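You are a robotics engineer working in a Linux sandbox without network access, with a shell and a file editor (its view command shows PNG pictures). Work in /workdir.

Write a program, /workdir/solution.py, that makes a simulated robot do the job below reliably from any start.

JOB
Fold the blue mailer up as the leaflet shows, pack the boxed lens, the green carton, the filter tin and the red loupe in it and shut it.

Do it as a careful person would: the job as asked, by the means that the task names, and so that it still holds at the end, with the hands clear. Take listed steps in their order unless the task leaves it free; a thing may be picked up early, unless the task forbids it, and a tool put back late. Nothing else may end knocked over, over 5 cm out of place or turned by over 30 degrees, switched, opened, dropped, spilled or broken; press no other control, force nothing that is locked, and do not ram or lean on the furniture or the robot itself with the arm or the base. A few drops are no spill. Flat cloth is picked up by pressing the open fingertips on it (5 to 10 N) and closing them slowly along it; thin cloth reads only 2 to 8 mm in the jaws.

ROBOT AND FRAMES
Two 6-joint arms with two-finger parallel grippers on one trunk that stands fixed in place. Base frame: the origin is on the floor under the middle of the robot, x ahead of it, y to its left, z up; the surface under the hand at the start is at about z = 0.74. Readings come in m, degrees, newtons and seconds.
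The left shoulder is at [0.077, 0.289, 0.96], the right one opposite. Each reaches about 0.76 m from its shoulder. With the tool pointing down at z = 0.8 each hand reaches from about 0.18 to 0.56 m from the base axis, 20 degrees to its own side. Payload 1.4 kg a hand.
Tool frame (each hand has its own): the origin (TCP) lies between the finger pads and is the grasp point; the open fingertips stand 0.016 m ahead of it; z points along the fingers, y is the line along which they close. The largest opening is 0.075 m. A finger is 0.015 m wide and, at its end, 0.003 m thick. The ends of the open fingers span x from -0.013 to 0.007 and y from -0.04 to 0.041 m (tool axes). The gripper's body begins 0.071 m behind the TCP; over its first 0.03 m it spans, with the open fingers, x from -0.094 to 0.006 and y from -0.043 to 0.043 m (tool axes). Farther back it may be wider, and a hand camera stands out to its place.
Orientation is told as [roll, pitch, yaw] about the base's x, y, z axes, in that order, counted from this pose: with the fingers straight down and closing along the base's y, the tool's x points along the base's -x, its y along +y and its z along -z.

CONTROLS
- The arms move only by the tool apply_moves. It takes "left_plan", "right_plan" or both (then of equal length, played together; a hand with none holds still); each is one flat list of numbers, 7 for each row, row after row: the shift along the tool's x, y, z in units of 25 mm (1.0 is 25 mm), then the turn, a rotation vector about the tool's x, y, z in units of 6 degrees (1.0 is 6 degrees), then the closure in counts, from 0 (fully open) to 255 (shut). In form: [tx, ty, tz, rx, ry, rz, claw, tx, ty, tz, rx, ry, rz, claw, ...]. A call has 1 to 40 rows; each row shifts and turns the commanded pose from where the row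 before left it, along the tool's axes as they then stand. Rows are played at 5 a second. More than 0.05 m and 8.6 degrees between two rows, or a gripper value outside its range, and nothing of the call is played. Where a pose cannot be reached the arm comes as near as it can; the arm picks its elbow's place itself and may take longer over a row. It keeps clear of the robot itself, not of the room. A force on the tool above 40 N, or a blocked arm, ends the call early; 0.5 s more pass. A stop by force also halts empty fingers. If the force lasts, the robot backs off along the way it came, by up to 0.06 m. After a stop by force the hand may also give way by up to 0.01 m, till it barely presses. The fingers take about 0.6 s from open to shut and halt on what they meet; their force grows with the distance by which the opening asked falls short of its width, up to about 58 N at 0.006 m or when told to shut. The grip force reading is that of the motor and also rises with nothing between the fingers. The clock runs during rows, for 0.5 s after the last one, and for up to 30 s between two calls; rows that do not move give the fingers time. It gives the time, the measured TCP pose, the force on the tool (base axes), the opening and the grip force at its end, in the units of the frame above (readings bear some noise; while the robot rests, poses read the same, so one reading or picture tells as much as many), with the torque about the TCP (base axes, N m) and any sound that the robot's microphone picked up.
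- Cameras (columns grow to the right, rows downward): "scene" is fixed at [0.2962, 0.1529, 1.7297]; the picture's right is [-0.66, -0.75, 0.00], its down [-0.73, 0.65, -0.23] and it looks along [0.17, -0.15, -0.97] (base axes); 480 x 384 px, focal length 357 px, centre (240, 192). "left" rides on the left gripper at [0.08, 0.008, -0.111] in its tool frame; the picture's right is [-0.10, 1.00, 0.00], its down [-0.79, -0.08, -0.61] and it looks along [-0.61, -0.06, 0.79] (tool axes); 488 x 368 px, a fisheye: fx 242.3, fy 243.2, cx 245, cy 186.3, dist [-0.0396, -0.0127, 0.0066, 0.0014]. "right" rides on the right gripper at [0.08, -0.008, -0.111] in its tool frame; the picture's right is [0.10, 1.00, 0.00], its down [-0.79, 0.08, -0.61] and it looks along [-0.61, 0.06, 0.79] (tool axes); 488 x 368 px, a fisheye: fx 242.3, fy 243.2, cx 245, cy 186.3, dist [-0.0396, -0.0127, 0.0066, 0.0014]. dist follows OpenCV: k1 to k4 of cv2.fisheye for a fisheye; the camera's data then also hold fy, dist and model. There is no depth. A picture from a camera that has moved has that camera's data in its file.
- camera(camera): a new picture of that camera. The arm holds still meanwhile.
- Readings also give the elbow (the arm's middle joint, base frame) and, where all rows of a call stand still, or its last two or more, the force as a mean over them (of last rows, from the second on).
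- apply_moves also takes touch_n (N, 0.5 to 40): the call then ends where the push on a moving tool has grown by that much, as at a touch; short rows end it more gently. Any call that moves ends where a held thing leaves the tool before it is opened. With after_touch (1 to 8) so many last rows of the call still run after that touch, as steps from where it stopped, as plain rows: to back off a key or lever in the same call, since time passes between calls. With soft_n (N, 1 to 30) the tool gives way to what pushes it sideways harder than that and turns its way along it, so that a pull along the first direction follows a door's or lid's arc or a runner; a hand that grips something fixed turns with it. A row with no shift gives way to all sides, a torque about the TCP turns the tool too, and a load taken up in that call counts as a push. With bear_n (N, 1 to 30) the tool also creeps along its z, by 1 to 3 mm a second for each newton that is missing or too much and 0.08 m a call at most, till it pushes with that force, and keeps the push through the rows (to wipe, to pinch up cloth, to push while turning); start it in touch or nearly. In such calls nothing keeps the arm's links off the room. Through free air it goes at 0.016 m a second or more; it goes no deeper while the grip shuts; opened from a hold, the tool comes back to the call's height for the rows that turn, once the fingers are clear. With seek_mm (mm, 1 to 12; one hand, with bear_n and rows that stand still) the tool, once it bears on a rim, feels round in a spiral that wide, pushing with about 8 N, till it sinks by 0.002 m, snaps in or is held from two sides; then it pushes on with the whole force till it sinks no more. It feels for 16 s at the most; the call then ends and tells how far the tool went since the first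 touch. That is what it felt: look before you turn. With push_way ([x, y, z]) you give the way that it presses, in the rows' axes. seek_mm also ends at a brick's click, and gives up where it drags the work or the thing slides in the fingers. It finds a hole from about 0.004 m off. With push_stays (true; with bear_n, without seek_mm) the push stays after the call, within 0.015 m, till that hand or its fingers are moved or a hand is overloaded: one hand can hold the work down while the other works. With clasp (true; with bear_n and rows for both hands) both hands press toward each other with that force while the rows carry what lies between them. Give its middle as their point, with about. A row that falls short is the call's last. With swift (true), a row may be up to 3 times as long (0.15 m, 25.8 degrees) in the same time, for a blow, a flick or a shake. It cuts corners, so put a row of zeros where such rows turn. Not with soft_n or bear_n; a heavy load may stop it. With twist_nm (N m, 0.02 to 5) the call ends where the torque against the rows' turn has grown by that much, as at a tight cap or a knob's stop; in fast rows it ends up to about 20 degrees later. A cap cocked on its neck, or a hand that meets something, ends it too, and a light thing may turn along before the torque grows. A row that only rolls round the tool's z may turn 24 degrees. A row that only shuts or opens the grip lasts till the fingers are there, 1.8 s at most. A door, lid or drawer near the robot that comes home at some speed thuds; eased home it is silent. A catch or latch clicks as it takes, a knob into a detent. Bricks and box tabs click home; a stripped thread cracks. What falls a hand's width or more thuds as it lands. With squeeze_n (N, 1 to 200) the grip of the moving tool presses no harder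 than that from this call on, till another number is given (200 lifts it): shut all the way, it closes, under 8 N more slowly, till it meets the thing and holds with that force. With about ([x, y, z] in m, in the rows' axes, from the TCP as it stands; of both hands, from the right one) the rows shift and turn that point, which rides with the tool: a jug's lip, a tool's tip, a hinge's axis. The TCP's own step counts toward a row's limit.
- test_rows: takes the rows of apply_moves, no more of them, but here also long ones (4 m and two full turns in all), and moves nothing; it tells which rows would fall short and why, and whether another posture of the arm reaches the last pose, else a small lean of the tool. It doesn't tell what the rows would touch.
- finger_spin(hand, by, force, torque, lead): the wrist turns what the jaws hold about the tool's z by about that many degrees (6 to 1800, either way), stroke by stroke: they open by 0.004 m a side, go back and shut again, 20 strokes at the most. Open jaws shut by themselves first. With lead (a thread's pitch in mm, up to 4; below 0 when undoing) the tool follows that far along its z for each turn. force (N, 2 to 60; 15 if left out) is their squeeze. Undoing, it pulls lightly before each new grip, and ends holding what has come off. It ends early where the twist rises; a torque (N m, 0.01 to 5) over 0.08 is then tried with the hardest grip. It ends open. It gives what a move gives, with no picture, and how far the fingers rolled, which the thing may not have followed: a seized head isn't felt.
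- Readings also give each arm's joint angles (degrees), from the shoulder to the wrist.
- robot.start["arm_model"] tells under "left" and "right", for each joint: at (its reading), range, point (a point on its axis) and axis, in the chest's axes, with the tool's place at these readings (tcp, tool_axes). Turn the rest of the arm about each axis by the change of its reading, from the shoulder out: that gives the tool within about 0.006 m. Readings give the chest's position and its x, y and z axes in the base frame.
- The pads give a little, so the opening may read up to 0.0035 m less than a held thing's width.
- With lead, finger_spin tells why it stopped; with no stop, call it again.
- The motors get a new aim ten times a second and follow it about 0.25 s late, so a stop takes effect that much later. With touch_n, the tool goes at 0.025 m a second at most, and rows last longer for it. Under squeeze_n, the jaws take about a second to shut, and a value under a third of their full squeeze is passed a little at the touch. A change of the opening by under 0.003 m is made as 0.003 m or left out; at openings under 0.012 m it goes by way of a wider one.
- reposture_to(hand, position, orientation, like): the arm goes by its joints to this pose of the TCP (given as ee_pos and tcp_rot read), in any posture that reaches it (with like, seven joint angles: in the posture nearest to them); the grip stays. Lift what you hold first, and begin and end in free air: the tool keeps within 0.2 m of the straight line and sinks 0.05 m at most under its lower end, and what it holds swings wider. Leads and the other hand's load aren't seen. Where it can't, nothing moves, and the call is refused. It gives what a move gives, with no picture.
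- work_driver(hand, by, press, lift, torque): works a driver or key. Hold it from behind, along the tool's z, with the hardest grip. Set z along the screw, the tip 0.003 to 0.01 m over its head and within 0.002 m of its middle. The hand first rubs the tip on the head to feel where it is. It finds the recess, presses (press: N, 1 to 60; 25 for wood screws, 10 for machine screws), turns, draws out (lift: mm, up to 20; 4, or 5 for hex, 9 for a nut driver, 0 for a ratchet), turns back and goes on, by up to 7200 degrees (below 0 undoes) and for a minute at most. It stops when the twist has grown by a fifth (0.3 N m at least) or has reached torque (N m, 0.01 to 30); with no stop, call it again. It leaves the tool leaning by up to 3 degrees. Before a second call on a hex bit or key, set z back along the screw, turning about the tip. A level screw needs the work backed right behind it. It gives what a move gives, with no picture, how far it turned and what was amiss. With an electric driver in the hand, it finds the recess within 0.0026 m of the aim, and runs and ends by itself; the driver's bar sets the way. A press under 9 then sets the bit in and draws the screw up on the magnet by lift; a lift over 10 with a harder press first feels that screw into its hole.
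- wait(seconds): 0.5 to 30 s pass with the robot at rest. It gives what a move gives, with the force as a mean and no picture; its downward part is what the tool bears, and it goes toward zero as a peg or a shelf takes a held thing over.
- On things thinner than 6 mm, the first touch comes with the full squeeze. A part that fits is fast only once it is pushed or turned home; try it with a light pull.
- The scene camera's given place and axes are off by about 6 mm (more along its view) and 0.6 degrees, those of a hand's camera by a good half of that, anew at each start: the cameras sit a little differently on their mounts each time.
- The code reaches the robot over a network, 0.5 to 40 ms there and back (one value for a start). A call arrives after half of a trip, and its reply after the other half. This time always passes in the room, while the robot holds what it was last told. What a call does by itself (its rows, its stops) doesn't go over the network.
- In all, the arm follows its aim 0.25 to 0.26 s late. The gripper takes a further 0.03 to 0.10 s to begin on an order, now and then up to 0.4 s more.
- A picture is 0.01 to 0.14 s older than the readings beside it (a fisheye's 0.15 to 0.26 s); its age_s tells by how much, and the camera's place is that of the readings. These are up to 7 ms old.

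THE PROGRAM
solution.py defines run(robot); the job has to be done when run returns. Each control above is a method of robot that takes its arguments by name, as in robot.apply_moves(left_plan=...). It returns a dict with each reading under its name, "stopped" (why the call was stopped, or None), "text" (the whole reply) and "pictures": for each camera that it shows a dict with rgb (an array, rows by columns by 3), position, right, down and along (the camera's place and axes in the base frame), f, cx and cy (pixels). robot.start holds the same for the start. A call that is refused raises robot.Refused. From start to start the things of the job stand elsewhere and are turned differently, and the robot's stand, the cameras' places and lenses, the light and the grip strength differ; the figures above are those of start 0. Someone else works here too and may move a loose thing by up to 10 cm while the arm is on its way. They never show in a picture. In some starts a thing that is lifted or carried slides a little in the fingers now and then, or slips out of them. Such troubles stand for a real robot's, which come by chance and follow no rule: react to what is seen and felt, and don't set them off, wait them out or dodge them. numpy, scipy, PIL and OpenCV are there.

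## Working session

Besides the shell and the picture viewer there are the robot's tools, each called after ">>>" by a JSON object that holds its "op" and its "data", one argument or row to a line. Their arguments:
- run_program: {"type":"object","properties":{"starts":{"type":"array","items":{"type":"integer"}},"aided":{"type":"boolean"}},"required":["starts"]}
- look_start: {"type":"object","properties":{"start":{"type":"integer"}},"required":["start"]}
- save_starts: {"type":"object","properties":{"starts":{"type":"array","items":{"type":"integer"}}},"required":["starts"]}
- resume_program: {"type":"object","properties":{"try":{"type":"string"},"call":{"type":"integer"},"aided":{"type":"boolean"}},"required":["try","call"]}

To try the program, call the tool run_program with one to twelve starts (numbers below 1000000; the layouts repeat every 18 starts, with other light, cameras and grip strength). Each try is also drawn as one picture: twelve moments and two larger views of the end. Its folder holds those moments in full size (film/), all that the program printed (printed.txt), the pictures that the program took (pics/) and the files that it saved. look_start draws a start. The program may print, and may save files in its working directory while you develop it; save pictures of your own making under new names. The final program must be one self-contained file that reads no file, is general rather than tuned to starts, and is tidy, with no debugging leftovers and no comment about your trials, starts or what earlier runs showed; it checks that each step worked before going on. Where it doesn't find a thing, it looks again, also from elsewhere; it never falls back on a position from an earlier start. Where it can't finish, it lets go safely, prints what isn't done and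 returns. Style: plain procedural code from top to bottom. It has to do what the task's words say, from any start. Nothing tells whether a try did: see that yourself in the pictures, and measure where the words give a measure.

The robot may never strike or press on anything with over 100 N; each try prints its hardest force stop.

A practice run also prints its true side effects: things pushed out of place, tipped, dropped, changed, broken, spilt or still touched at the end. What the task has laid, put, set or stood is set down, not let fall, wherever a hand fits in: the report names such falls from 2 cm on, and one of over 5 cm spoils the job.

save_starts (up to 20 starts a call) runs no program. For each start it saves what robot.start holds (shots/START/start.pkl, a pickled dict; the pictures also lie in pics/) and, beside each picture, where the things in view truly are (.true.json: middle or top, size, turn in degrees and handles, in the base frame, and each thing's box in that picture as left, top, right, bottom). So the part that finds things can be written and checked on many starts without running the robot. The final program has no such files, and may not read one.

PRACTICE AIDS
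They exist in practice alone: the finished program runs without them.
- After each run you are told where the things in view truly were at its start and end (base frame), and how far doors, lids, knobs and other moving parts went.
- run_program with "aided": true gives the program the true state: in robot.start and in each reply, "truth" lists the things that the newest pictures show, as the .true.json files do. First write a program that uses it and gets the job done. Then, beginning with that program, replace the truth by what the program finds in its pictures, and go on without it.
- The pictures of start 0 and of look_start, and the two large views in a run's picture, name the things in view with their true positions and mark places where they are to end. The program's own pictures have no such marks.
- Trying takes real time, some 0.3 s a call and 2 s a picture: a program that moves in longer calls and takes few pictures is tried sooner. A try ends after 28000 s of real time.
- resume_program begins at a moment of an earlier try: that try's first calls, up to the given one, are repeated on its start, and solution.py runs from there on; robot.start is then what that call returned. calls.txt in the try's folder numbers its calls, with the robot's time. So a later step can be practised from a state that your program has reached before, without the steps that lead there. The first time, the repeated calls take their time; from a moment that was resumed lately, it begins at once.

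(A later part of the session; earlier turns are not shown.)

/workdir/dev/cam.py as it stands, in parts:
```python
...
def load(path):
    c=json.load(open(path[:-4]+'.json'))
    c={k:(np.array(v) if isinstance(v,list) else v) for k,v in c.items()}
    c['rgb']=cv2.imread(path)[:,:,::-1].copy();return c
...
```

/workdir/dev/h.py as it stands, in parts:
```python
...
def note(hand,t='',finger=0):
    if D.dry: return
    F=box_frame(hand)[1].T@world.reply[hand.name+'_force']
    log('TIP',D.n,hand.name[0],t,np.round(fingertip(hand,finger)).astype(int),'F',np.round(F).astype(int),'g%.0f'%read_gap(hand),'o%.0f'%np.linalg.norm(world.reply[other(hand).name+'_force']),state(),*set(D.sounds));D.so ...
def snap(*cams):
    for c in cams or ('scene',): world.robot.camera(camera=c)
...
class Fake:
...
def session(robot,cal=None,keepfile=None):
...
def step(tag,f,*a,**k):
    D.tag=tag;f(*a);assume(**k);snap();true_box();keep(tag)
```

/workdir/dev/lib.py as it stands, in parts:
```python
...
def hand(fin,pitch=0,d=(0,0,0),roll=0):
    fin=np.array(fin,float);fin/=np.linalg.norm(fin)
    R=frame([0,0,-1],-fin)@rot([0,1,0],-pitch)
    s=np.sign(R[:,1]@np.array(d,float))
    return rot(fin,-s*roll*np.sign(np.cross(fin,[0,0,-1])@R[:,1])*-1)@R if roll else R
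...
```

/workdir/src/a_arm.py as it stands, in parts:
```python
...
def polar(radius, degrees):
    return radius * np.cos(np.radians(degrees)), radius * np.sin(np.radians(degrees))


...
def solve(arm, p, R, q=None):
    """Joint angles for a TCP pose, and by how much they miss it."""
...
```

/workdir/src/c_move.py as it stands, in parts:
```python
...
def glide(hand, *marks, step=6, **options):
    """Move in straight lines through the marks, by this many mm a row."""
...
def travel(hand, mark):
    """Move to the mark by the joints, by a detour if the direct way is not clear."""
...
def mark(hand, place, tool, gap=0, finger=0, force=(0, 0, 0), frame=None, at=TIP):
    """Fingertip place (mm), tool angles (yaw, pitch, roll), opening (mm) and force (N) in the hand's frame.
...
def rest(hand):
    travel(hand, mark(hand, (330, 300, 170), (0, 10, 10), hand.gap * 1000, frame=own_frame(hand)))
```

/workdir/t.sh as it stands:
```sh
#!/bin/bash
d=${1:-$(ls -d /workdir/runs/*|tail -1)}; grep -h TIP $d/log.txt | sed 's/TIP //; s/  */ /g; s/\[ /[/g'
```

```bash
cd /workdir; cat src/c_move.py dev/h.py
```

```text
# ---------------------------------------------------------------- moving

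FRICTION_BAND = np.array([0.25, 0.75, 0.55, 0.45, 0.45, 0.35])   # degrees that a joint trails its command
PLAY = np.array([0, 0, 0, 0.6, 0.6, 0.6])                        # degrees per N m that the readings miss
GIVE = np.degrees(1 / np.array([75, 75, 75, 11, 11, 10])) + PLAY  # degrees per N m in all
MOST_LEAD = 0.108                                                # a command farther ahead counts as blocked
TIP = np.array([0.004, 0, 0.0135])                               # the shut fingertips in the tool frame
PALM = np.array([0.006, 0, -0.071])                               # the palm's edge on the camera's side
OPEN = 75


def read_pose(hand):
    turn = Rotation.from_euler("xyz", world.reply[hand.name + "_tcp_rot"], degrees=True)
    return np.array(world.reply[hand.name + "_ee_pos"]), turn.as_matrix() @ DOWN


def read_joints(hand):
    return solve(hand.arm, *read_pose(hand), np.array(world.reply[hand.name + "_joint angles"])[JOINTS])[0]


def read_gap(hand):
    return world.reply[hand.name + "_gripper_width"] * 1000


def wrench(force, lever):
    return np.r_[force, np.cross(lever, force)]


def measured_pose(hand):
    q = read_joints(hand)
    _, R, J, _ = chain(hand.arm, q)
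    return true_pose(hand, q + PLAY * (J.T @ wrench(world.reply[hand.name + "_force"], R @ TIP)))


def take_over(hand):
    """Go on from where the readings say that the hand is."""
    hand.sent, hand.q = read_pose(hand), read_joints(hand)
    hand.aim, hand.force, hand.trail = true_pose(hand, hand.q), np.zeros(6), np.zeros(6)


def make_hand(name, side):
    arm = read_arm(world.robot.start, name)
    hand = SimpleNamespace(name=name, side=side, arm=arm, true=bent_arm(arm, np.zeros(60)), load=None)
    hand.gap = read_gap(hand) / 1000
    take_over(hand)
    return hand


def other(hand):
    return world.hands[-hand.side]


def lead(hand, q, force):
    """How far the joint commands have to lie ahead for the hand to press with this force and torque."""
    J = chain(hand.arm, q)[2]
    ahead = GIVE * (J.T @ force)
    return ahead * MOST_LEAD / max(np.linalg.norm(J[:3] @ np.radians(ahead)), MOST_LEAD)


def send(hand, path, **options):
    """Play a path of true TCP poses, each with an opening and the force that the tips are to press with."""
    rows, sources = [], []
    for index, (p, R, gap, force) in enumerate(path):
        q, miss = true_solve(hand, p, R, hand.q)
        if miss > 0.004:
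            break
        hand.trail = np.clip(hand.trail + (q - hand.q) / 0.15, -1, 1)
        hand.q, hand.aim, hand.gap, hand.force = q, (p, R), gap, force
        q = q + lead(hand, q, force) + FRICTION_BAND * hand.trail
        first, last = hand.sent, chain(hand.arm, np.clip(q, *(hand.arm.range + [0.5, -0.5]).T))[:2]
        count = steps(first, last, 0.045, 8)
        for k in range(1, count + 1):
            (p0, R0), hand.sent = hand.sent, between(first, last, k / count)
            rows.append([*(R0.T @ (hand.sent[0] - p0) / 0.025), *(np.degrees(rotvec(R0.T @ hand.sent[1])) / 6),
                         np.clip(255 * (1 - gap * 1000 / OPEN), 0, 255)])
            sources.append(index)
    for k in range(0, len(rows), 40):
        plan = [float(value) for row in rows[k:k + 40] for value in row]
        world.reply = world.robot.apply_moves(**{hand.name + "_plan": plan}, **options)
        why = world.reply["stopped"]
        if why:                            # a stop makes both arms slack
            partner = other(hand)
            pressing = (*partner.aim, partner.gap, partner.force)
            take_over(hand)
            take_over(partner)
            row = re.search(r"row (\d+).*held thing left", why)
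            if row and not hand.load:      # card that gives way between the fingers reads as a thing that left them
                if pressing[3].any():
                    glide(partner, pressing)
                return send(hand, path[sources[min(k + int(row[1]) - 1, len(rows) - 1)]:], **options)
            raise Trouble(f"the {hand.name} arm was stopped: {why}")
        if "out of reach" in world.reply["text"]:
            take_over(hand)
            raise Trouble(f"a pose is out of the {hand.name} arm's reach")
    if miss > 0.004:
        raise Trouble(f"a pose is out of the {hand.name} arm's reach")


def glide(hand, *marks, step=6, **options):
    """Move in straight lines through the marks, by this many mm a row."""
    path, last = [], (*hand.aim, hand.gap, hand.force)
    for mark in marks:
        count = max(steps(last, mark, step / 1000, 5), int(np.linalg.norm(mark[3] - last[3]) / 3) + 1)
        for share in np.arange(1, count + 1) / count:
            path.append((*between(last, mark, share), *(a + (b - a) * share for a, b in zip(last[2:], mark[2:]))))
        last = mark
    send(hand, path, **options)


def obstacles(hand):
    """What the hand has to keep clear of: the other arm, and points on the card."""
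    partner = other(hand)
    return arm_balls(partner, partner.q, partner.gap), cKDTree(card_points(world.box)) if world.box else None


def clearance(hand, q, gap, around):
    """The least distance of the arm from the other arm, the trunk, the table, the leaflet and the card."""
    balls = arm_balls(hand, q, gap)
    gaps = [ball_gap(balls, around[0]) - 0.01, trunk_gap(balls), (balls[:, 2] - balls[:, 3]).min() - TABLE - 0.03,
            world.far + 0.03 - (balls[:, 0] + balls[:, 3] - 0.25 * (balls[:, 2] - TABLE)).max()]
    if around[1]:
        gaps.append((around[1].query(balls[:, :3])[0] - balls[:, 3]).min())
    return min(gaps)


def joint_line(a, b):
    return np.linspace(a, b, int(np.abs((b - a) / [3, 3, 3, 5, 5, 7]).max()) + 2)[1:]


def travel(hand, mark):
    """Move to the mark by the joints, by a detour if the direct way is not clear."""
    goal, miss = true_solve(hand, *mark[:2])
    if miss > 0.002:
        raise Trouble(f"a pose is out of the {hand.name} arm's reach")
    around, gap = obstacles(hand), max(hand.gap, mark[2])
    ends = [(q, clearance(hand, q, gap, around) - 0.003) for q in (hand.q, goal)]
    detours = np.random.default_rng(0).normal(size=(400, 6)) * np.linspace(0, 32, 400)[:, None]
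    for k, detour in enumerate(detours):
        via = np.clip(hand.q + (goal - hand.q) * (0.5, 0.2, 0.8)[k % 3] + detour, *(hand.arm.range + [5, -5]).T)
        path = np.vstack([joint_line(hand.q, via), joint_line(via, goal)])
        if all(clearance(hand, q, gap, around) > min(0.025, *(room + np.abs(q - end).max() / 1500 for end, room in ends))
               for q in path):
            return send(hand, [(*true_pose(hand, q), *mark[2:]) for q in path[:-1]] + [mark])
    raise Trouble(f"no clear way for the {hand.name} arm")


def tool_axes(yaw, pitch, roll):
    return rot(Z, yaw) @ rot(Y, roll) @ rot(X, pitch) @ np.array([[0, -1, 0], [-1, 0, 0], [0, 0, -1]])


def own_frame(hand, x=0.0, y=0.0, heading=0.0):
    """A hand's frame on the table: u to its own side, v away from the robot, z up."""
    return np.array([x, y, TABLE]), rot(Z, heading) @ np.c_[hand.side * Y, X, Z]


def box_frame(hand):
    """The hand's frame in the middle of the mailer's base, along its edges."""
    return own_frame(hand, world.box["x"], world.box["y"], wrap(world.box["yaw"], 90))


def mark(hand, place, tool, gap=0, finger=0, force=(0, 0, 0), frame=None, at=TIP):
    """Fingertip place (mm), tool angles (yaw, pitch, roll), opening (mm) and force (N) in the hand's frame.

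    At no yaw the fingers' fins point along v and they close along u. Pitch leans the hand toward the robot,
    roll to its own side. The place is that of the outer fingertip (finger 1), the inner one (-1) or their middle.
    """
    origin, axes = frame or box_frame(hand)
    R = tool_axes(*tool)
    p = np.array(place) / 1000 - R @ (TIP - Y * finger * gap / 2000)
    R = axes @ R @ np.diag([1, -hand.side, 1])
    return origin + axes @ p, R, gap / 1000, wrench(axes @ force, R @ at)


def fingertip(hand, finger=0, frame=None):
    """Where the fingertip is, in mm in the hand's frame."""
    origin, axes = frame or box_frame(hand)
    p, R = measured_pose(hand)
    return axes.T @ (p + R @ (TIP + Y * hand.side * finger * read_gap(hand) / 2000) - origin) * 1000


def shifted(hand, shift=(0, 0, 0), gap=None):
    """The hand's present aim, shifted by these mm in its frame and with no force."""
    gap = hand.gap if gap is None else gap / 1000
    return hand.aim[0] + box_frame(hand)[1] @ shift / 1000, hand.aim[1], gap, np.zeros(6)


def rest(hand):
    travel(hand, mark(hand, (330, 300, 170), (0, 10, 10), hand.gap * 1000, frame=own_frame(hand)))


# dev harness: exec()s the parts of src/ into this namespace
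import glob,pickle,json,sys,os,copy
sys.path.insert(0,'/workdir/dev')
for _f in sorted(glob.glob('/workdir/src/[a-y]_*.py')): exec(compile(open(_f).read(),_f,'exec'))
import model as _m
np.set_printoptions(suppress=True,linewidth=200,precision=3)
D=SimpleNamespace(dry=False,n=0,truth={},pics=[],sounds=[],warn={},tag='')
def log(*a):
    if D.dry: return
    with open('log.txt','a') as f: print(*a,file=f)
class Spy:
    def __init__(s,r):
        s.r=r;s.start=r.start;s.Refused=getattr(r,'Refused',KeyError);s.eat(r.start)
    def eat(s,r):
        for t in r.get('truth',[]): D.truth[t['name'].replace('blue mailer ','')]=t
        for k in ('sound','sounds','heard'):
            if r.get(k): D.sounds.append(str(r[k]))
        D.sounds+=[l for l in r.get('text','').split('\n') if 'click' in l or 'thud' in l]
    def __getattr__(s,n):
        def f(**k):
            r=getattr(s.r,n)(**k);D.n+=1;s.eat(r)
            if n=='camera' and not D.dry: D.pics.append(dict(n=D.n,tag=D.tag,cam=k['camera'],pic=r['pictures'][k['camera']],truth=r.get('truth'),reply={a:b for a,b in world.reply.items() if a!='pictures'},box=dict(world.box)))
            return r
        return f
def true_angles(): return {n:D.truth[w]['now'] for n,w in _m.TRUE.items() if w in D.truth}
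def true_box():
    if D.dry: return
    m=D.truth['blue mailer'];world.box.update(x=m['centre'][0],y=m['centre'][1],yaw=m['yaw'],**true_angles())
def state():
    m=D.truth['blue mailer'];a=true_angles();old=getattr(D,'shown',{});a.update(X=m['centre'][0]*1000,Y=m['centre'][1]*1000,yaw=m['yaw'],tilt=m['tilt'])
    ch={k:v for k,v in a.items() if abs(v-old.get(k,0))>=1.5};D.shown={**old,**ch}
    return ' '.join(f'{k}={v:.0f}' for k,v in ch.items())
def note(hand,t='',finger=0):
    if D.dry: return
    F=box_frame(hand)[1].T@world.reply[hand.name+'_force']
    log('TIP',D.n,hand.name[0],t,np.round(fingertip(hand,finger)).astype(int),'F',np.round(F).astype(int),'g%.0f'%read_gap(hand),'o%.0f'%np.linalg.norm(world.reply[other(hand).name+'_force']),state(),*set(D.sounds));D.sounds=[]
def snap(*cams):
    for c in cams or ('scene',): world.robot.camera(camera=c)
def keep(name):
    if D.dry: return
    log('TIP == keep',name,'call',D.n,state())
    pickle.dump(dict(w={k:v for k,v in vars(world).items() if k not in('robot','reply')},n=D.n,truth=D.truth),open(f'keep_{name}.pkl','wb'))
def old_cal(hand,B):
    hand.true=SimpleNamespace(at=B['at']-B['off'],range=B['rng'],points=B['pt'],axes=B['ax'],tcp=B['tcp'],R=B['R'],sag=B['sag'],mount_turn=B['mR'],mount_shift=B['mt']);take_over(hand)
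def begin(robot,cal=None,keepfile=None):
    world.robot=Spy(robot);world.reply=robot.start;world.box={};world.far=0.6
    if keepfile:
        k=pickle.load(open(glob.glob(f'/workdir/runs/{keepfile[0]}*/keep_{keepfile[1]}.pkl')[0],'rb'));vars(world).update(k['w']);D.n=k['n'];D.truth={**k['truth'],**D.truth}
        for h in world.hands.values(): vars(h).setdefault('load',None);h.force=h.force if len(h.force)==6 else wrench(h.force,h.aim[1]@TIP)
        if D.dry: D.truth=k['truth'];robot.sync()
        else: world.reply=world.robot.wait(seconds=0.5)
    else:
        world.hands={1:make_hand('left',1),-1:make_hand('right',-1)}
        if cal:
            B=pickle.load(open(f'/workdir/dev/{cal}.pkl','rb'))
            for h in world.hands.values(): old_cal(h,B[h.name])
    dry,D.dry=D.dry,False;true_box();D.dry=dry
    return world.hands[1],world.hands[-1]
def finish():
    if not D.dry: pickle.dump(D.pics,open('pics.pkl','wb'))
    for k,v in D.warn.items(): print('  near',k,v)
def panel_points():
    if not hasattr(D,'pp'):
        D.pp={}
        for n,v in _m.PAN.items():
            P=np.array(v[3],np.float32);g=np.mgrid[P[:,0].min():P[:,0].max()+1:6,P[:,1].min():P[:,1].max()+1:6].reshape(2,-1).T
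            e=np.vstack([np.linspace(a,b,int(np.linalg.norm(a-b)/4)+2) for a,b in zip(P,np.roll(P,1,0))])
            g=np.vstack([e]+[p for p in g if cv2.pointPolygonTest(P,tuple(map(float,p)),False)>0]);D.pp[n]=np.c_[g/1000,np.zeros(len(g))]
    F=_m.frames(world.box);R=rot(Z,world.box['yaw']);t=np.array([world.box['x'],world.box['y'],.7415])
    return {n:(P@F[n][0].T+F[n][1])@R.T+t for n,P in D.pp.items()}
_send=send
def send(hand,path,**k):
    if D.dry:
        from scipy.spatial import cKDTree
        o=other(hand);O=arm_balls(o,o.q,o.gap);q=hand.q;PP=panel_points();names=sum([[n]*len(P) for n,P in PP.items()],[]);T=cKDTree(np.vstack(list(PP.values())))
        for p,R,gap,F in path:
            q,e=true_solve(hand,p,R,q);B=arm_balls(hand,q,gap);C=B[np.r_[2:11,13:len(B)]];d,i=T.query(C[:,:3]);d-=C[:,3]
            at=np.round(box_frame(hand)[1].T@(p+R@TIP-box_frame(hand)[0])*1000).astype(int)
            for key,v,lim in [('other',ball_gap(B,O)*1e3,20),('trunk',min(trunk_gap(B),trunk_gap(arm_balls(hand,q+lead(hand,q,F),gap)))*1e3,12),('cmdother',ball_gap(arm_balls(hand,q+lead(hand,q,F),gap),arm_balls(o,o.q+lead(o,o.q,o.force),o.gap))*1e3,10),('joint',joint_margin(hand.arm,q),4),('miss',-e*1e3,-1),('table',(C[:,2]-C[:,3]).min()*1e3-740,3),(names[i[d.argmin()]],d.min()*1e3,4)]:
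                kk=(D.tag,hand.name[0],key)
                if v<lim and v<D.warn.get(kk,(1e9,))[0]: D.warn[kk]=(round(v),at)
    return _send(hand,path,**k)
class Fake:
    def __init__(s,n):
        s.start=pickle.load(open(f'/workdir/shots/{n}/start.pkl','rb'));s.r=dict(s.start,text='',stopped=None);D.dry=True
        s.start['truth']=json.load(open(f'/workdir/shots/{n}/pics/000_scene.true.json'))['things']
    def sync(s):
        for h in world.hands.values():
            p,R=chain(h.arm,h.q)[:2]
            s.r.update({h.name+'_ee_pos':p,h.name+'_tcp_rot':Rotation.from_matrix(R@DOWN).as_euler('xyz',degrees=True),h.name+'_gripper_width':max(h.gap,0.002),h.name+'_joint angles':np.insert(h.q,2,0)})
        world.reply=s.r
    def apply_moves(s,**k): s.sync();return s.r
    def camera(s,camera): return dict(s.r,pictures={camera:None})
    def wait(s,seconds): return s.r
def assume(**k):
    if D.dry: world.box.update(k)
def record(f):
    """run f in a dry run; returns the balls of every row"""
    global send
    out=[];s0=send
    def s1(hand,path,**k):
        q=hand.q
        for p,R,gap,F in path: q=true_solve(hand,p,R,q)[0];out.append(arm_balls(hand,q,gap))
        return _send(hand,path,**k)
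    send=s1
    try: f()
    finally: send=s0
    return out
def best_hold(hand,path,cands,n=6,gap=0):
    from scipy.spatial import cKDTree
    P=np.vstack(path[::2]);res=[];PP=np.vstack(list(panel_points().values()));T=cKDTree(PP[PP[:,2]>.748])
    for place,tool in cands:
        m=mark(hand,place,tool,gap);q,e=true_solve(hand,*m[:2])
        if e>1e-3: continue
        B=arm_balls(hand,q,gap/1000);g=[ball_gap(B,P)*1e3-10,(T.query(B[:,:3])[0]-B[:,3]).min()*1e3+5,min(trunk_gap(B),trunk_gap(arm_balls(hand,q+lead(hand,q,wrench(-20*Z,m[1]@TIP)),gap/1000)))*1e3+3,joint_margin(hand.arm,q)*2,((B[:,2]-B[:,3])[np.r_[2:11,13:len(B)]].min()-.74)*1e3+20]
        res.append((round(min(g)),place,tool,np.round(g)))
    for r in sorted(res,key=lambda r:-r[0])[:n]: print(*r)
from contextlib import contextmanager
@contextmanager
def session(robot,cal=None,keepfile=None):
    try: yield begin(robot,cal,keepfile)
    except Exception as e:
        import traceback
        tb=' < '.join(f'{f.name}:{f.lineno}' for f in traceback.extract_tb(e.__traceback__)[:1:-1])
        msg=f'TIP FAIL {type(e).__name__} {e} | {tb} | '+' '.join(l for l in world.reply.get('text','').split('\n') if 'reach' in l or 'short' in l)[:400]
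        msg+=' '.join(f" {h.name[0]}:{np.round(fingertip(h))} F{world.reply[h.name+'_force']} q{np.round(h.q)}" for h in world.hands.values()) if world.box else ''
        log(msg,'' if D.dry else state());D.dry and print(msg)
    finally: finish()
def step(tag,f,*a,**k):
    D.tag=tag;f(*a);assume(**k);snap();true_box();keep(tag)
```

```bash
cd /workdir; cat src/f_fold.py
```

```text
# ---------------------------------------------------------------- folding

def hold(hand, u, v, tool, push=0, load=20, z=1, aside=0):
    """Press the card down with the shut fingertips."""
    travel(hand, mark(hand, (u - aside, v, z + 30), tool))
    glide(hand, mark(hand, (u, v, z), tool), mark(hand, (u, v, z), tool, force=(-push, 0, -load)))


def let_go(hand, shift=(0, 0, 90)):
    glide(hand, shifted(hand, (0, 0, 3)))
    glide(hand, shifted(hand, shift), step=20)
    rest(hand)


def crack(hand, hinge, length, v=0, end=((36, 13, -1.5), (50, 12.4, -3.5))):
    """Break the crease of a flap that lies flat: push on its edge with a pad and lift it by friction."""
    def pad(r, z, push=0, lift=0):
        return mark(hand, (hinge + r, v, z), (0, 0, 12), 57, 1, (-push, 0, lift))

    travel(hand, pad(length + 9, 90))
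    glide(hand, pad(length + 9, 15), step=20)
    path = [pad(length + 9, 0), pad(length + 5, 0, 0, -2)] + [pad(length - 2, 0, push, -2) for push in (3, 5, 8, 13)]
    for angle, push, lift in ((7, 13, 1.4), (13, 13, 2), (22, 13, 1.4), *end):
        r, z = polar(length - 2, angle)
        path.append(pad(r, z + 2, push, lift))
    glide(hand, *path, step=4)
    note(hand, 'crack', 1)
    glide(hand, pad(r + 3, z, 2), pad(length + 25, z + 5), step=8)
    glide(hand, pad(length + 25, 80), step=20)


def swing(hand, hinge, v, stations, pitch=15):
    """Push a flap round with the shut fingertips. A station: radius, angle, the hand's roll, force."""
    marks = []
    for radius, angle, roll, force in stations:
        cos, sin = polar(1, angle)
        marks.append(mark(hand, (hinge + radius * cos, v, radius * sin + 1.5), (0, pitch, roll),
                          force=(-force * sin, 0, force * cos)))
    glide(hand, *marks)
    note(hand, stations[-1][:2])


def raise_flap(hand, hinge, length, v):
    """Get under a cracked flap and push it past the upright."""
    glide(hand, mark(hand, (hinge + length + 14, v, 30), (0, 15, 40)), step=20)
    r = length - 13
    swing(hand, hinge, v, [(length + 14, 1, 40, 0), (r + 4, 3, 40, 1), (r + 2, 20, 40, 3), (r, 45, 40, 4),
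                           (r, 70, 40, 5), (r, 95, 40, 5), (r, 115, 40, 5), (r - 2, 135, 40, 6)])


def leave_flap(hand, hinge, v, radius):
    """Let a flap that is pressed over come back slowly."""
    swing(hand, hinge, v, [(radius, 140, 40, 3), (radius - 2, 115, 40, 0), (radius, 90, 40, 0), (radius + 10, 60, 40, 0)])


def fold_double(hand, hinge, length):
    """Fold a flap right over onto its neighbour, so that it then stays a little past the upright."""
    crack(hand, hinge, length)
    raise_flap(hand, hinge, length, 0)
    r = length - 16
    swing(hand, hinge, 0, [(r, 160, 35, 7), (r, 178, 32, 8), (r, 178, 32, 14)])
    leave_flap(hand, hinge, 0, r)
    let_go(hand)
    let_go(other(hand), (0, 0, 40))


def press_wall(hand, v, force):
    """Press a wall over until its ears stop it, so that it then stays nearly upright."""
    swing(hand, 59, v, [(43, 150, 40, 12), (43, 150, 42, force)])
    leave_flap(hand, 59, v, 44)


def lift_by_flap(hand, hinge, length, angle):
    """Break the crease of a flat panel: take the flap that stands at its end and lift it."""
    def grip(z, gap, turn=0):
        r, z = rot(Z, turn)[:2, :2] @ [length - 4, z]
        return mark(hand, (hinge + r, 0, z), (0, 10, -0.7 * turn), gap)

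    travel(hand, grip(100, 45))
    glide(hand, grip(24, 45), step=12)
    glide(hand, grip(24, 0), grip(24, 0), grip(24, 0), grip(24, 0))
    glide(hand, *(grip(24, 0, turn) for turn in np.linspace(5, angle, 5)))
    note(hand, 'lifted')
    glide(hand, grip(24, 0, angle / 2.5), step=10)
    glide(hand, *[grip(24, 45, angle / 2.5)] * 3, grip(90, 45, angle / 2.5), step=12)


def start_front_wall(hand):
    hold(other(hand), 0, 20, (0, 10, 45), push=4)
    crack(hand, 59, 58, 28)
    world.box["front"] = 25
    rest(hand)
    let_go(other(hand), (0, 0, 40))


def fold_tuck(hand):
    hold(other(hand), -160, 0, (90, 42, 0), push=6)
    fold_double(hand, 232, 51)


def fold_back_wall(hand):
    hold(other(hand), 44, 0, (0, 10, 53))
    lift_by_flap(hand, 59, 173, 42)
    glide(hand, mark(hand, (262, 0, 110), (0, 15, 45)), mark(hand, (262, 0, 20), (0, 15, 45)), step=20)
    note(hand, 'rest')
    swing(hand, 59, 0, [(200, 4, 45, 0), (160, 7, 48, 0), (155, 25, 50, 1), (140, 42, 50, 1)])
    swing(hand, 59, 0, [(95, 55, 50, 2), (50, 72, 45, 4), (47, 95, 40, 5), (47, 112, 40, 5), (43, 126, 40, 6)])
    world.box["back"] = 132
    let_go(other(hand), (90, 0, 25))
    press_wall(hand, 0, 22)
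    world.box["back"] = 82
    let_go(hand, (150, 0, 0))


def fold_front_wall(hand):
    hold(other(hand), 30, -30, (35, 25, -20), push=4, aside=20)
    travel(hand, mark(hand, (131, 40, 60), (0, 15, 40)))
    raise_flap(hand, 59, 58, 40)
    press_wall(hand, 40, 16)
    world.box["front"] = 82
    let_go(hand)
    let_go(other(hand), (-30, 0, 30))


def turn_mailer(hand, x, y):
    """Take the front wall and slide the mailer to this place, with its lid away from the robot."""
    box = world.box
    first = np.array([box["x"], box["y"], wrap(box["yaw"], 90)])
    last = np.array([x, y, first[2] + wrap(-90 - box["yaw"])])

    def grip(z, gap, share=0):
        frame = own_frame(hand, *(first + (last - first) * share))
        return mark(hand, (-62, -28, z), (0, 20, 0), gap, frame=frame)

    travel(hand, grip(100, 45))
    glide(hand, grip(28, 45), step=12)
    glide(hand, *[grip(28, 0)] * 4)
    glide(hand, *(grip(32, 0, share) for share in np.linspace(0, 1, 19)), grip(28, 0, 1), step=8)
    note(hand, 'carried')
    box.update(x=x, y=y, yaw=-90)
    glide(hand, *[grip(28, 45, 1)] * 3, grip(100, 45, 1), step=12)
    rest(hand)


def hold_front(hand, load=12, push=0):
    """Take the front wall, which sets it upright, and press the mailer down by it."""
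    def grip(v, z, gap, force=(0, 0, 0)):
        return mark(hand, (40, v, z), (90, 42, 0), gap, force=force)

    if hand.gap > 0 or not hand.force.any():
        travel(hand, grip(-65, 95, 45))
        glide(hand, grip(-63, 20, 45), step=12)
        glide(hand, *[grip(-59, 20, 0)] * 4)
        world.box["front"] = 90
    glide(hand, grip(-59, 20, 0), grip(-59, 20, 0, (-push, 0, -load)))
    note(hand, 'front')


def leave_front(hand):
    glide(hand, shifted(hand), *[shifted(hand, gap=35)] * 3)
    glide(hand, shifted(hand, (0, -3, 75)), step=15)
    rest(hand)


def turn_ear(hand, end, stations):
    """Lead an ear round its upright crease with the shut fingertips. A station: the ear's angle, the tool's angles."""
    marks = []
    for angle, tool in stations:
        cos, sin = polar(1, angle)
        marks.append(mark(hand, (90 + 38 * cos + 5 * sin, end * (61 - 38 * sin + 5 * cos), 18), tool))
    glide(hand, *marks)
    note(hand, 'ear')
    tool = stations[4][1]
    glide(hand, *marks[-2:-5:-1], mark(hand, (135, end * 10, 18), tool), mark(hand, (150, -10, 90), tool), step=10)
    note(hand, 'left')


def fold_back_ear(hand):
    travel(hand, mark(hand, (200, 100, 60), (0, 0, 50)))
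    glide(hand, mark(hand, (160, 100, 18), (0, 0, 50)), step=12)
    turn_ear(hand, 1, [(-45, (0, 0, 50)), (0, (0, 0, 50)), (30, (0, 0, 50)), (60, (0, 10, 45)), (90, (0, 25, 35)),
                       (120, (0, 40, 25)), (150, (0, 45, 20)), (175, (0, 45, 20))])


def fold_front_ear(hand):
    travel(hand, mark(hand, (125, -105, 80), (50, 42, 0)))
    turn_ear(hand, -1, [(-55, (50, 42, 0)), (0, (50, 42, 0)), (30, (45, 42, 0)), (60, (35, 35, 10)), (90, (20, 20, 20)),
                        (120, (10, 14, 25)), (150, (0, 12, 28)), (175, (0, 12, 28))])


def right_back_wall(hand):
    """Push the back wall upright from behind the lid's wing: if it leans, its ear stands too high for the side wall."""
    travel(hand, mark(hand, (165, 125, 120), (0, 0, 50)))
    glide(hand, *(mark(hand, (u, v, 120), (0, 0, 50)) for u, v in ((116, 125), (116, 57), (116, 95), (165, 95))), step=8)


def raise_side(hand):
    """Stand a cracked side up with the inner fingertip, and open the hand meanwhile."""
    def tip(radius, angle, force, roll=42, gap=0):
        cos, sin = polar(1, angle)
        place = (93 + radius * cos + 2 * sin, -8, radius * sin + 2)
        return mark(hand, place, (0, 45 - 0.4 * roll, roll), gap, -1, (-force * sin, 0, force * cos))

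    travel(hand, tip(150, 20, 0))
    glide(hand, tip(138, 1.5, 0), step=8); note(hand, "low", -1)
    glide(hand, tip(110, 2, 0), step=8); note(hand, "under", -1)
    for a in [(106, 12, 1), (96, 22, 2), (82, 34, 2), (73, 48, 3, 42, 10), (71, 66, 3, 36, 35), (71, 80, 3, 30, 55), (71, 88, 3, 26, 55)]:
        glide(hand, tip(*a)); note(hand, a[:2], -1)


def roll_side(hand):
    """Fold the narrow top of a side, then lead its inner wall down while the outer finger backs the outer wall."""
    for u, v, z, roll, gap, force in (
            (92, -6, 73, 26, 55, (-8, 0, -3)), (89, -4, 73, 26, 55, (-9, 0, -5)), (83, 0, 69, 26, 52, (-6, 0, -8)),
            (78, 4, 61, 26, 45, (-3, 0, -9)), (75, 8, 65, 26, 42, (-1, 0, -2)), (60, 12, 63, 25, 45, (-2, 0, -2)),
            (56, 14, 48, 10, 44, (-1, 0, -4)), (58, 14, 38, 0, 40, (0, 0, -5)), (63, 14, 29, 0, 35, (0, 0, -6)),
            (69, 14, 22, 0, 29, (0, 0, -5)), (76, 14, 18, 0, 22, (0, 0, -3))):
        glide(hand, mark(hand, (u, v, z), (0, 45 - 0.4 * roll, roll), gap, -1, force))
        note(hand, (u, z), -1)


def lock_side(hand):
    """Pinch the wall, so that its tabs stand over their slots, press on its top with the palm and ease the grip."""
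    def palm(z, gap, load):
        return mark(hand, (90, 14, z), (0, 45, 0), gap, force=(0, 0, -load), at=PALM)

    for a in [(15, 18, 3), (15, 0, 3), (13, 0, 22), (13, 7, 22), (13, 10, 22), (13, 14, 22), (13, 20, 0), (18, 30, 0), (70, 30, 0)]:
        glide(hand, *[palm(*a)] * 3)
        note(hand, a, 1)
```

```bash
cd /workdir; cat >> src/f_fold.py <<'EOF'


def at_wing(hand, radius, angle, z, tool, gap, finger=0, force=0, behind=0):
    """A mark on the arc of a wing, with the lid upright."""
    cos, sin = polar(1, angle)
    place = (82 + radius * cos + behind * sin, 60 - radius * sin + behind * cos, z)
    return mark(hand, place, tool, gap, finger, (-force * sin, -force * cos, 0))


def twist_wing(hand):
    """Break a wing's crease by turning the wing between the fingers."""
    def grip(radius, angle, gap):
        return at_wing(hand, radius, angle, 120 + (radius - 22) / 2, (90 - angle, 60, 0), gap)

    travel(hand, grip(85, 0, 40))
    glide(hand, grip(22, 0, 40), step=12)
    glide(hand, *[grip(22, 0, 0)] * 4, *(grip(22, angle, 0) for angle in range(10, 61, 10)))
    note(hand, 'turned')
    glide(hand, grip(22, 30, 0), *[grip(22, 30, 25)] * 3, grip(75, 30, 25), step=10)
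    world.box["wing" + hand.name[0].upper()] = 28


def wrap_wing(hand):
    """Fold a wing flat onto the lid with one finger while the other backs the lid."""
    def tip(radius, angle, gap, force=0):
        return at_wing(hand, radius, angle, 102, (90, 68, 0), gap, -1, force, 3)

    travel(hand, tip(75, -5, 50))
    glide(hand, tip(38, -5, 50), step=10)
    glide(hand, *(tip(*station) for station in (
        (38, 25, 50, 1), (38, 50, 55, 3), (37, 75, 58, 3), (35, 100, 58, 3), (32, 125, 46, 3), (29, 150, 28, 3),
        (27, 172, 12, 2), (27, 176, 0), (27, 176, 0), (27, 176, 0))))
    note(hand, 'wrapped')
    glide(hand, tip(27, 150, 30), tip(33, 110, 58), tip(50, 60, 62), tip(90, 30, 62))
    world.box["wing" + hand.name[0].upper()] = 95
EOF
ls runs/074_start4 runs/074_start4/pics; tail -5 runs/074_start4/calls.txt; cat dev/show.py
```

```text
runs/074_start4:
calls.txt
film
film.png
keep_twistL.pkl
keep_twistR.pkl
keep_wings.pkl
keep_wrapL.pkl
keep_wrapR.pkl
log.txt
pics
pics.pkl
printed.txt
solution.py

runs/074_start4/pics:
260_scene.json
260_scene.png
272_scene.json
272_scene.png
288_scene.json
288_scene.png
303_scene.json
303_scene.png
319_scene.json
319_scene.png
324_scene.json
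324_scene.png
268 617.8 s apply_moves
269 620.4 s apply_moves
270 622.2 s apply_moves
271 626.4 s apply_moves
272 626.5 s camera
import sys,glob
from PIL import Image
d=sorted(glob.glob('/workdir/runs/*'))[-1] if sys.argv[1]=='-' else glob.glob(f'/workdir/runs/{sys.argv[1]}*')[0]
fs=sorted(glob.glob(d+'/pics/*.png'));idx=[int(a) for a in sys.argv[2:]]
ims=[]
for i in idx:
    f=fs[i];im=Image.open(f).convert('RGB');print(f)
    im=im.crop((100,70,360,330)).resize((600,600),Image.LANCZOS) if 'scene' in f else im.resize((796,600),Image.LANCZOS)
    ims.append(im)
W=sum(i.width for i in ims);o=Image.new('RGB',(W,600));x=0
for i in ims:o.paste(i,(x,0));x+=i.width
o.save('/tmp/v.png')
```

```bash
cd /workdir; python3 dev/show.py - -1; python3 - <<'EOF'
import pickle,json
k=pickle.load(open('/workdir/runs/074_start4/keep_wings.pkl','rb'))
print(k['w']['box'])
for n,t in k['truth'].items(): print(n,{a:b for a,b in t.items() if a not in('name','box')})
EOF
```

```text
/workdir/runs/074_start4/pics/324_scene.png
{'x': 0.382, 'y': -0.004, 'yaw': -92.0, 'front': 90.6, 'back': 89.8, 'lid': -0.9, 'tuck': 74.8, 'fearR': 89.5, 'bearR': 89.5, 'wingR': 95.3, 'fearL': 89.5, 'bearL': 89.5, 'wingL': 95.7, 'outerR': 89.5, 'outerL': 89.5, 'topR': 91.4, 'topL': 91.9, 'innerL': 87.4, 'innerR': 87.9}
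blue mailer {'centre': [0.382, -0.004, 0.741], 'size': [0.186, 0.118, 0.003], 'yaw': -92.0, 'tilt': 0, 'foot_top_z': [0.74, 0.743]}
boxed lens {'centre': [0.557, 0.261, 0.753], 'size': [0.052, 0.036, 0.027], 'yaw': -4.0, 'tilt': 0, 'foot_top_z': [0.74, 0.767]}
inside {'top': [0.386, -0.004, 0.743], 'size': [0.142, 0.091], 'yaw': -92.0}
green carton {'centre': [0.381, 0.36, 0.751], 'size': [0.056, 0.034, 0.022], 'yaw': -169.0, 'tilt': 0, 'foot_top_z': [0.74, 0.762]}
filter tin {'centre': [0.271, -0.317, 0.75], 'size': [0.045, 0.045, 0.02], 'yaw': -48.0, 'tilt': 0, 'foot_top_z': [0.74, 0.76]}
red loupe {'centre': [0.526, -0.381, 0.754], 'size': [0.038, 0.038, 0.028], 'yaw': -46.0, 'tilt': 0, 'foot_top_z': [0.74, 0.768]}
lid {'centre': [0.442, -0.006, 0.857], 'moves': 'turns', 'axis': [-0.03, -1.0, 0.0], 'pivot': [0.441, -0.006, 0.799], 'now': -0.9, 'shut_open': [90.0, 0.0]}
back wall {'centre': [0.441, -0.006, 0.771], 'moves': 'turns', 'axis': [-0.03, -1.0, 0.0], 'pivot': [0.441, -0.006, 0.741], 'now': 89.8, 'shut_open': [90.0, 0.0]}
left lid wing {'centre': [0.423, 0.074, 0.859], 'handles': [[0.404, 0.073, 0.871]], 'moves': 'turns', 'axis': [0.02, 0.0, 1.0], 'pivot': [0.445, 0.076, 0.855], 'now': 95.7, 'shut_open': [90.0, 0.0]}
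front wall {'centre': [0.323, -0.002, 0.77], 'moves': 'turns', 'axis': [0.03, 1.0, 0.0], 'pivot': [0.323, -0.002, 0.741], 'now': 90.6, 'shut_open': [90.0, 0.0]}
left back ear {'centre': [0.418, 0.085, 0.769], 'handles': [[0.397, 0.086, 0.765]], 'moves': 'turns', 'axis': [0.0, 0.0, 1.0], 'pivot': [0.444, 0.084, 0.771], 'now': 89.5, 'shut_open': [90.0, 0.0]}
tuck flap {'centre': [0.419, -0.005, 0.921], 'handles': [[0.402, -0.005, 0.926]], 'moves': 'turns', 'axis': [-0.03, -1.0, 0.0], 'pivot': [0.443, -0.006, 0.914], 'now': 74.8, 'shut_open': [90.0, 0.0]}
right lid wing {'centre': [0.418, -0.085, 0.859], 'handles': [[0.399, -0.083, 0.871]], 'moves': 'turns', 'axis': [-0.02, 0.0, -1.0], 'pivot': [0.439, -0.088, 0.855], 'now': 95.3, 'shut_open': [90.0, 0.0]}
right back ear {'centre': [0.415, -0.095, 0.769], 'handles': [[0.394, -0.095, 0.766]], 'moves': 'turns', 'axis': [-0.01, 0.0, -1.0], 'pivot': [0.441, -0.096, 0.771], 'now': 89.5, 'shut_open': [90.0, 0.0]}
right front ear {'centre': [0.35, -0.093, 0.769], 'handles': [[0.37, -0.094, 0.765]], 'moves': 'turns', 'axis': [0.01, 0.0, 1.0], 'pivot': [0.323, -0.092, 0.771], 'now': 89.5, 'shut_open': [90.0, 0.0]}
left front ear {'centre': [0.352, 0.087, 0.769], 'handles': [[0.373, 0.087, 0.765]], 'moves': 'turns', 'axis': [-0.01, 0.0, -1.0], 'pivot': [0.326, 0.088, 0.771], 'now': 89.5, 'shut_open': [90.0, 0.0]}
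right outer wall {'centre': [0.378, -0.098, 0.771], 'moves': 'turns', 'axis': [-1.0, 0.03, 0.0], 'pivot': [0.378, -0.097, 0.741], 'now': 89.5, 'shut_open': [90.0, 0.0]}
left outer wall {'centre': [0.385, 0.089, 0.771], 'moves': 'turns', 'axis': [1.0, -0.03, 0.0], 'pivot': [0.385, 0.089, 0.741], 'now': 89.5, 'shut_open': [90.0, 0.0]}
left wall top {'centre': [0.385, 0.086, 0.799], 'moves': 'turns', 'axis': [1.0, -0.03, 0.0], 'pivot': [0.385, 0.09, 0.8], 'now': 91.9, 'shut_open': [90.0, 0.0]}
right wall top {'centre': [0.378, -0.094, 0.799], 'moves': 'turns', 'axis': [-1.0, 0.03, 0.0], 'pivot': [0.378, -0.098, 0.799], 'now': 91.4, 'shut_open': [90.0, 0.0]}
left inner wall {'centre': [0.385, 0.082, 0.771], 'handles': [[0.385, 0.082, 0.75]], 'moves': 'turns', 'axis': [1.0, -0.03, 0.0], 'pivot': [0.385, 0.083, 0.799], 'now': 87.4, 'shut_open': [90.0, 0.0]}
right inner wall {'centre': [0.379, -0.09, 0.771], 'handles': [[0.379, -0.09, 0.75]], 'moves': 'turns', 'axis': [-1.0, 0.03, 0.0], 'pivot': [0.379, -0.091, 0.799], 'now': 87.9, 'shut_open': [90.0, 0.0]}
```

View /tmp/v.png

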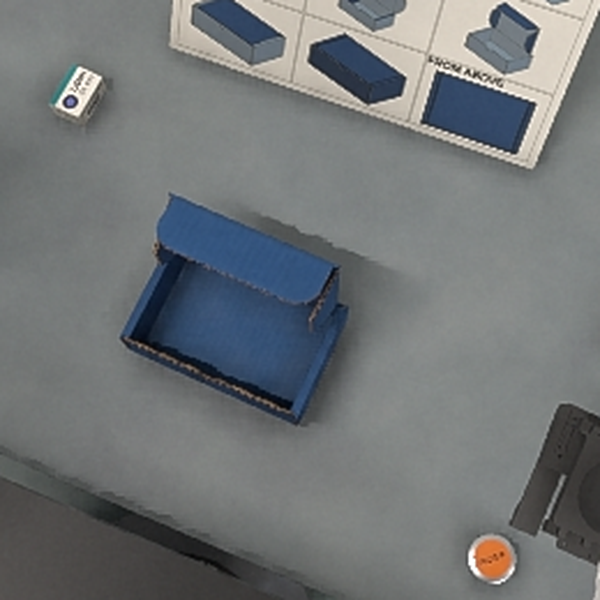

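```bash
cd /workdir; cat > solution.py <<'EOF'
exec(open('/workdir/dev/h.py').read())
def astride(hand, lid, tuck, lean, gap, on_lid=2, on_tuck=3):
    """One fingertip on the lid and one on the tuck flap, to both sides of their crease."""
    (along, out), (down, front) = ([np.array(polar(1, a + 90)), np.array(polar(1, a))] for a in (lid, lid + tuck))
    span = np.array(polar(gap, lean))
    back = np.linalg.solve(np.c_[along, down], 2 * (out - front) - span)[0]
    v, z = 59 + (115 - back) * along + 2 * out
    return mark(hand, (0, v, z), (90, 25, -lean), gap, 1, (0, *(-on_lid * out - on_tuck * front)))
def shut_lid(hand):
    def tip(v, z, lean, gap, load=0): return mark(hand,(0,v,z),(90,25,-lean),gap,1,(0,0,-load))
    travel(hand, tip(68,215,0,48))
    glide(hand, tip(68,178,0,48));note(hand,'above',1)
    for a in [(0,112,0,42,0,3),(15,115,3,38),(30,118,6,36),(45,120,12,36),(58,122,20,36),(67,122,25,36),(75,118,30,36)]:
        glide(hand,astride(hand,*a));note(hand,a[:2],1)
    snap()
    for a in [(-20,78,5,55,3),(-30,68,0,50,4),(-38,60,0,45,6),(-38,60,0,45,15),(-38,60,0,45,0),(-38,100,0,45,0)]:
        glide(hand,tip(*a));note(hand,a,1)
    rest(hand)
def run(robot):
  with session(robot,keepfile=('074','wings')) as (L,R):
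    step('shut',shut_lid,R)
if __name__=='__main__': run(Fake(4))
EOF
cd /tmp && python3 /workdir/solution.py
```

```text
  near ('shut', 'r', 'tuck') (-9, array([  0,  -9, 122]))
```

>>> {"op": "resume_program", "data": {
  "try": "074_start4",
  "call": 272,
  "aided": true
}}

```text
start 4: the program ran to its end; ended at 659 s after 19 calls; force stops 0; side effects: none; picture: runs/075_start4/film.png
truly, at the start (base frame, m): blue mailer middle [0.368, 0.029, 0.741], turned -2.0 degrees; boxed lens middle [0.557, 0.261, 0.753], turned -4.0 degrees; blue mailer inside top [0.368, 0.033, 0.743], turned -2.0 degrees; green carton middle [0.381, 0.359, 0.751], turned -169.0 degrees; filter tin middle [0.271, -0.317, 0.75], turned -48.0 degrees; red loupe middle [0.526, -0.381, 0.754], turned -46.0 degrees; blue mailer lid middle [0.374, 0.204, 0.741], turned to -0.0 degrees (shut 90.0, open 0.0); blue mailer back wall middle [0.371, 0.117, 0.741], turned to -0.0 degrees (shut 90.0, open 0.0); blue mailer left lid wing middle [0.271, 0.209, 0.741], turned to 0.0 degrees (shut 90.0, open 0.0); blue mailer front wall middle [0.364, -0.058, 0.741], turned to 0.0 degrees (shut 90.0, open 0.0); blue mailer left back ear middle [0.255, 0.12, 0.741], turned to 0.0 degrees (shut 90.0, open 0.0); blue mailer tuck flap middle [0.377, 0.286, 0.741], turned to -0.0 degrees (shut 90.0, open 0.0); blue mailer right lid wing middle [0.478, 0.201, 0.741], turned to 0.0 degrees (shut 90.0, open 0.0); blue mailer right back ear middle [0.487, 0.111, 0.741], turned to 0.0 degrees (shut 90.0, open 0.0); blue mailer right front ear middle [0.48, -0.062, 0.741], turned to -0.0 degrees (shut 90.0, open 0.0); blue mailer left front ear middle [0.248, -0.053, 0.741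], turned to -0.0 degrees (shut 90.0, open 0.0)
truly, at the end (base frame, m): blue mailer middle [0.376, -0.004, 0.741], turned -93.0 degrees; boxed lens middle [0.557, 0.261, 0.753], turned -4.0 degrees; blue mailer inside top [0.38, -0.004, 0.743], turned -93.0 degrees; green carton middle [0.381, 0.36, 0.751], turned -169.0 degrees; filter tin middle [0.271, -0.317, 0.75], turned -48.0 degrees; red loupe middle [0.526, -0.381, 0.754], turned -46.0 degrees; blue mailer right wall top middle [0.371, -0.094, 0.799], turned to 91.4 degrees (shut 90.0, open 0.0); blue mailer left wall top middle [0.38, 0.086, 0.799], turned to 91.9 degrees (shut 90.0, open 0.0); blue mailer right outer wall middle [0.371, -0.098, 0.771], turned to 89.5 degrees (shut 90.0, open 0.0); blue mailer right inner wall middle [0.372, -0.09, 0.771], turned to 87.9 degrees (shut 90.0, open 0.0); blue mailer right lid wing middle [0.372, -0.084, 0.776], turned to 95.1 degrees (shut 90.0, open 0.0); blue mailer left outer wall middle [0.38, 0.089, 0.771], turned to 89.5 degrees (shut 90.0, open 0.0); blue mailer left inner wall middle [0.38, 0.082, 0.771], turned to 87.4 degrees (shut 90.0, open 0.0); blue mailer left lid wing middle [0.379, 0.076, 0.776], turned to 95.6 degrees (shut 90.0, open 0.0); blue mailer lid middle [0.376, -0.004, 0.797], turned to 91.2 degrees (shut 90.0, open 0.0); blue mailer front wall middle [0.316, -0.001, 0.77], turned to 89.4 degrees (shut 90.0, open 0.0)
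truly, parts that move: blue mailer lid turns from 90 (shut) to 0 (open) degrees: -0 at the start, -5.2 to 91.5 on the way, 91.2 at the end; blue mailer back wall turns from 90 (shut) to 0 (open) degrees: -0 at the start, -0 to 91.3 on the way, 91.3 at the end; blue mailer left lid wing turns from 90 (shut) to 0 (open) degrees: 0 at the start, -0.4 to 172 on the way, 95.6 at the end; blue mailer front wall turns from 90 (shut) to 0 (open) degrees: 0 at the start, 0 to 91.2 on the way, 89.4 at the end; blue mailer left back ear turns from 90 (shut) to 0 (open) degrees: 0 at the start, 0 to 0 on the way, 0 at the end; blue mailer tuck flap turns from 90 (shut) to 0 (open) degrees: -0 at the start, -0 to 141.1 on the way, 96.3 at the end; blue mailer right lid wing turns from 90 (shut) to 0 (open) degrees: 0 at the start, 0 to 172 on the way, 95.1 at the end; blue mailer right back ear turns from 90 (shut) to 0 (open) degrees: 0 at the start, 0 to 0 on the way, 0 at the end
```

```bash
cd /workdir; ./t.sh; python3 dev/show.py - -2 -1
```

```text
275 r above [-1 68 175] F [-1 1 0] g48 o0 front=91 back=90 tuck=97 fearR=90 bearR=90 outerR=90 topR=91 innerR=88 wingR=95 fearL=90 bearL=90 outerL=90 topL=92 innerL=87 wingL=96 X=382 Y=-4 yaw=-92
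276 r (0, 112) [-1 65 153] F [-1 2 2] g42 o1 lid=2 tuck=126
277 r (15, 115) [1 45 145] F [0 3 3] g36 o1 back=91 lid=8 tuck=130
278 r (30, 118) [1 36 140] F [0 2 4] g36 o2 lid=15 tuck=133
279 r (45, 120) [0 24 129] F [0 2 4] g36 o1 lid=25 tuck=137
280 r (58, 122) [0 14 116] F [1 0 4] g36 o0 lid=36 tuck=140
281 r (67, 122) [0 8 106] F [2 0 4] g36 o1 lid=45
282 r (75, 118) [0 3 98] F [0 -1 5] g36 o1 lid=53
284 r (-20, 78, 5, 55, 3) [0 -9 77] F [0 0 3] g55 o1 lid=75 tuck=101 X=376
285 r (-30, 68, 0, 50, 4) [0 -10 77] F [2 0 7] g51 o1 tuck=110
286 r (-38, 60, 0, 45, 6) [-3 -14 74] F [2 -3 14] g45 o1 lid=79 tuck=114 tilt=2
287 r (-38, 60, 0, 45, 15) [-2 -19 57] F [-1 2 14] g46 o2 lid=92 tuck=100 tilt=0
288 r (-38, 60, 0, 45, 0) [-1 -19 60] F [1 0 3] g46 o1 
289 r (-38, 100, 0, 45, 0) [3 -36 96] F [0 0 -1] g45 o1 tuck=96
== keep shut call 291 
/workdir/runs/075_start4/pics/339_scene.png
/workdir/runs/075_start4/pics/347_scene.png
```

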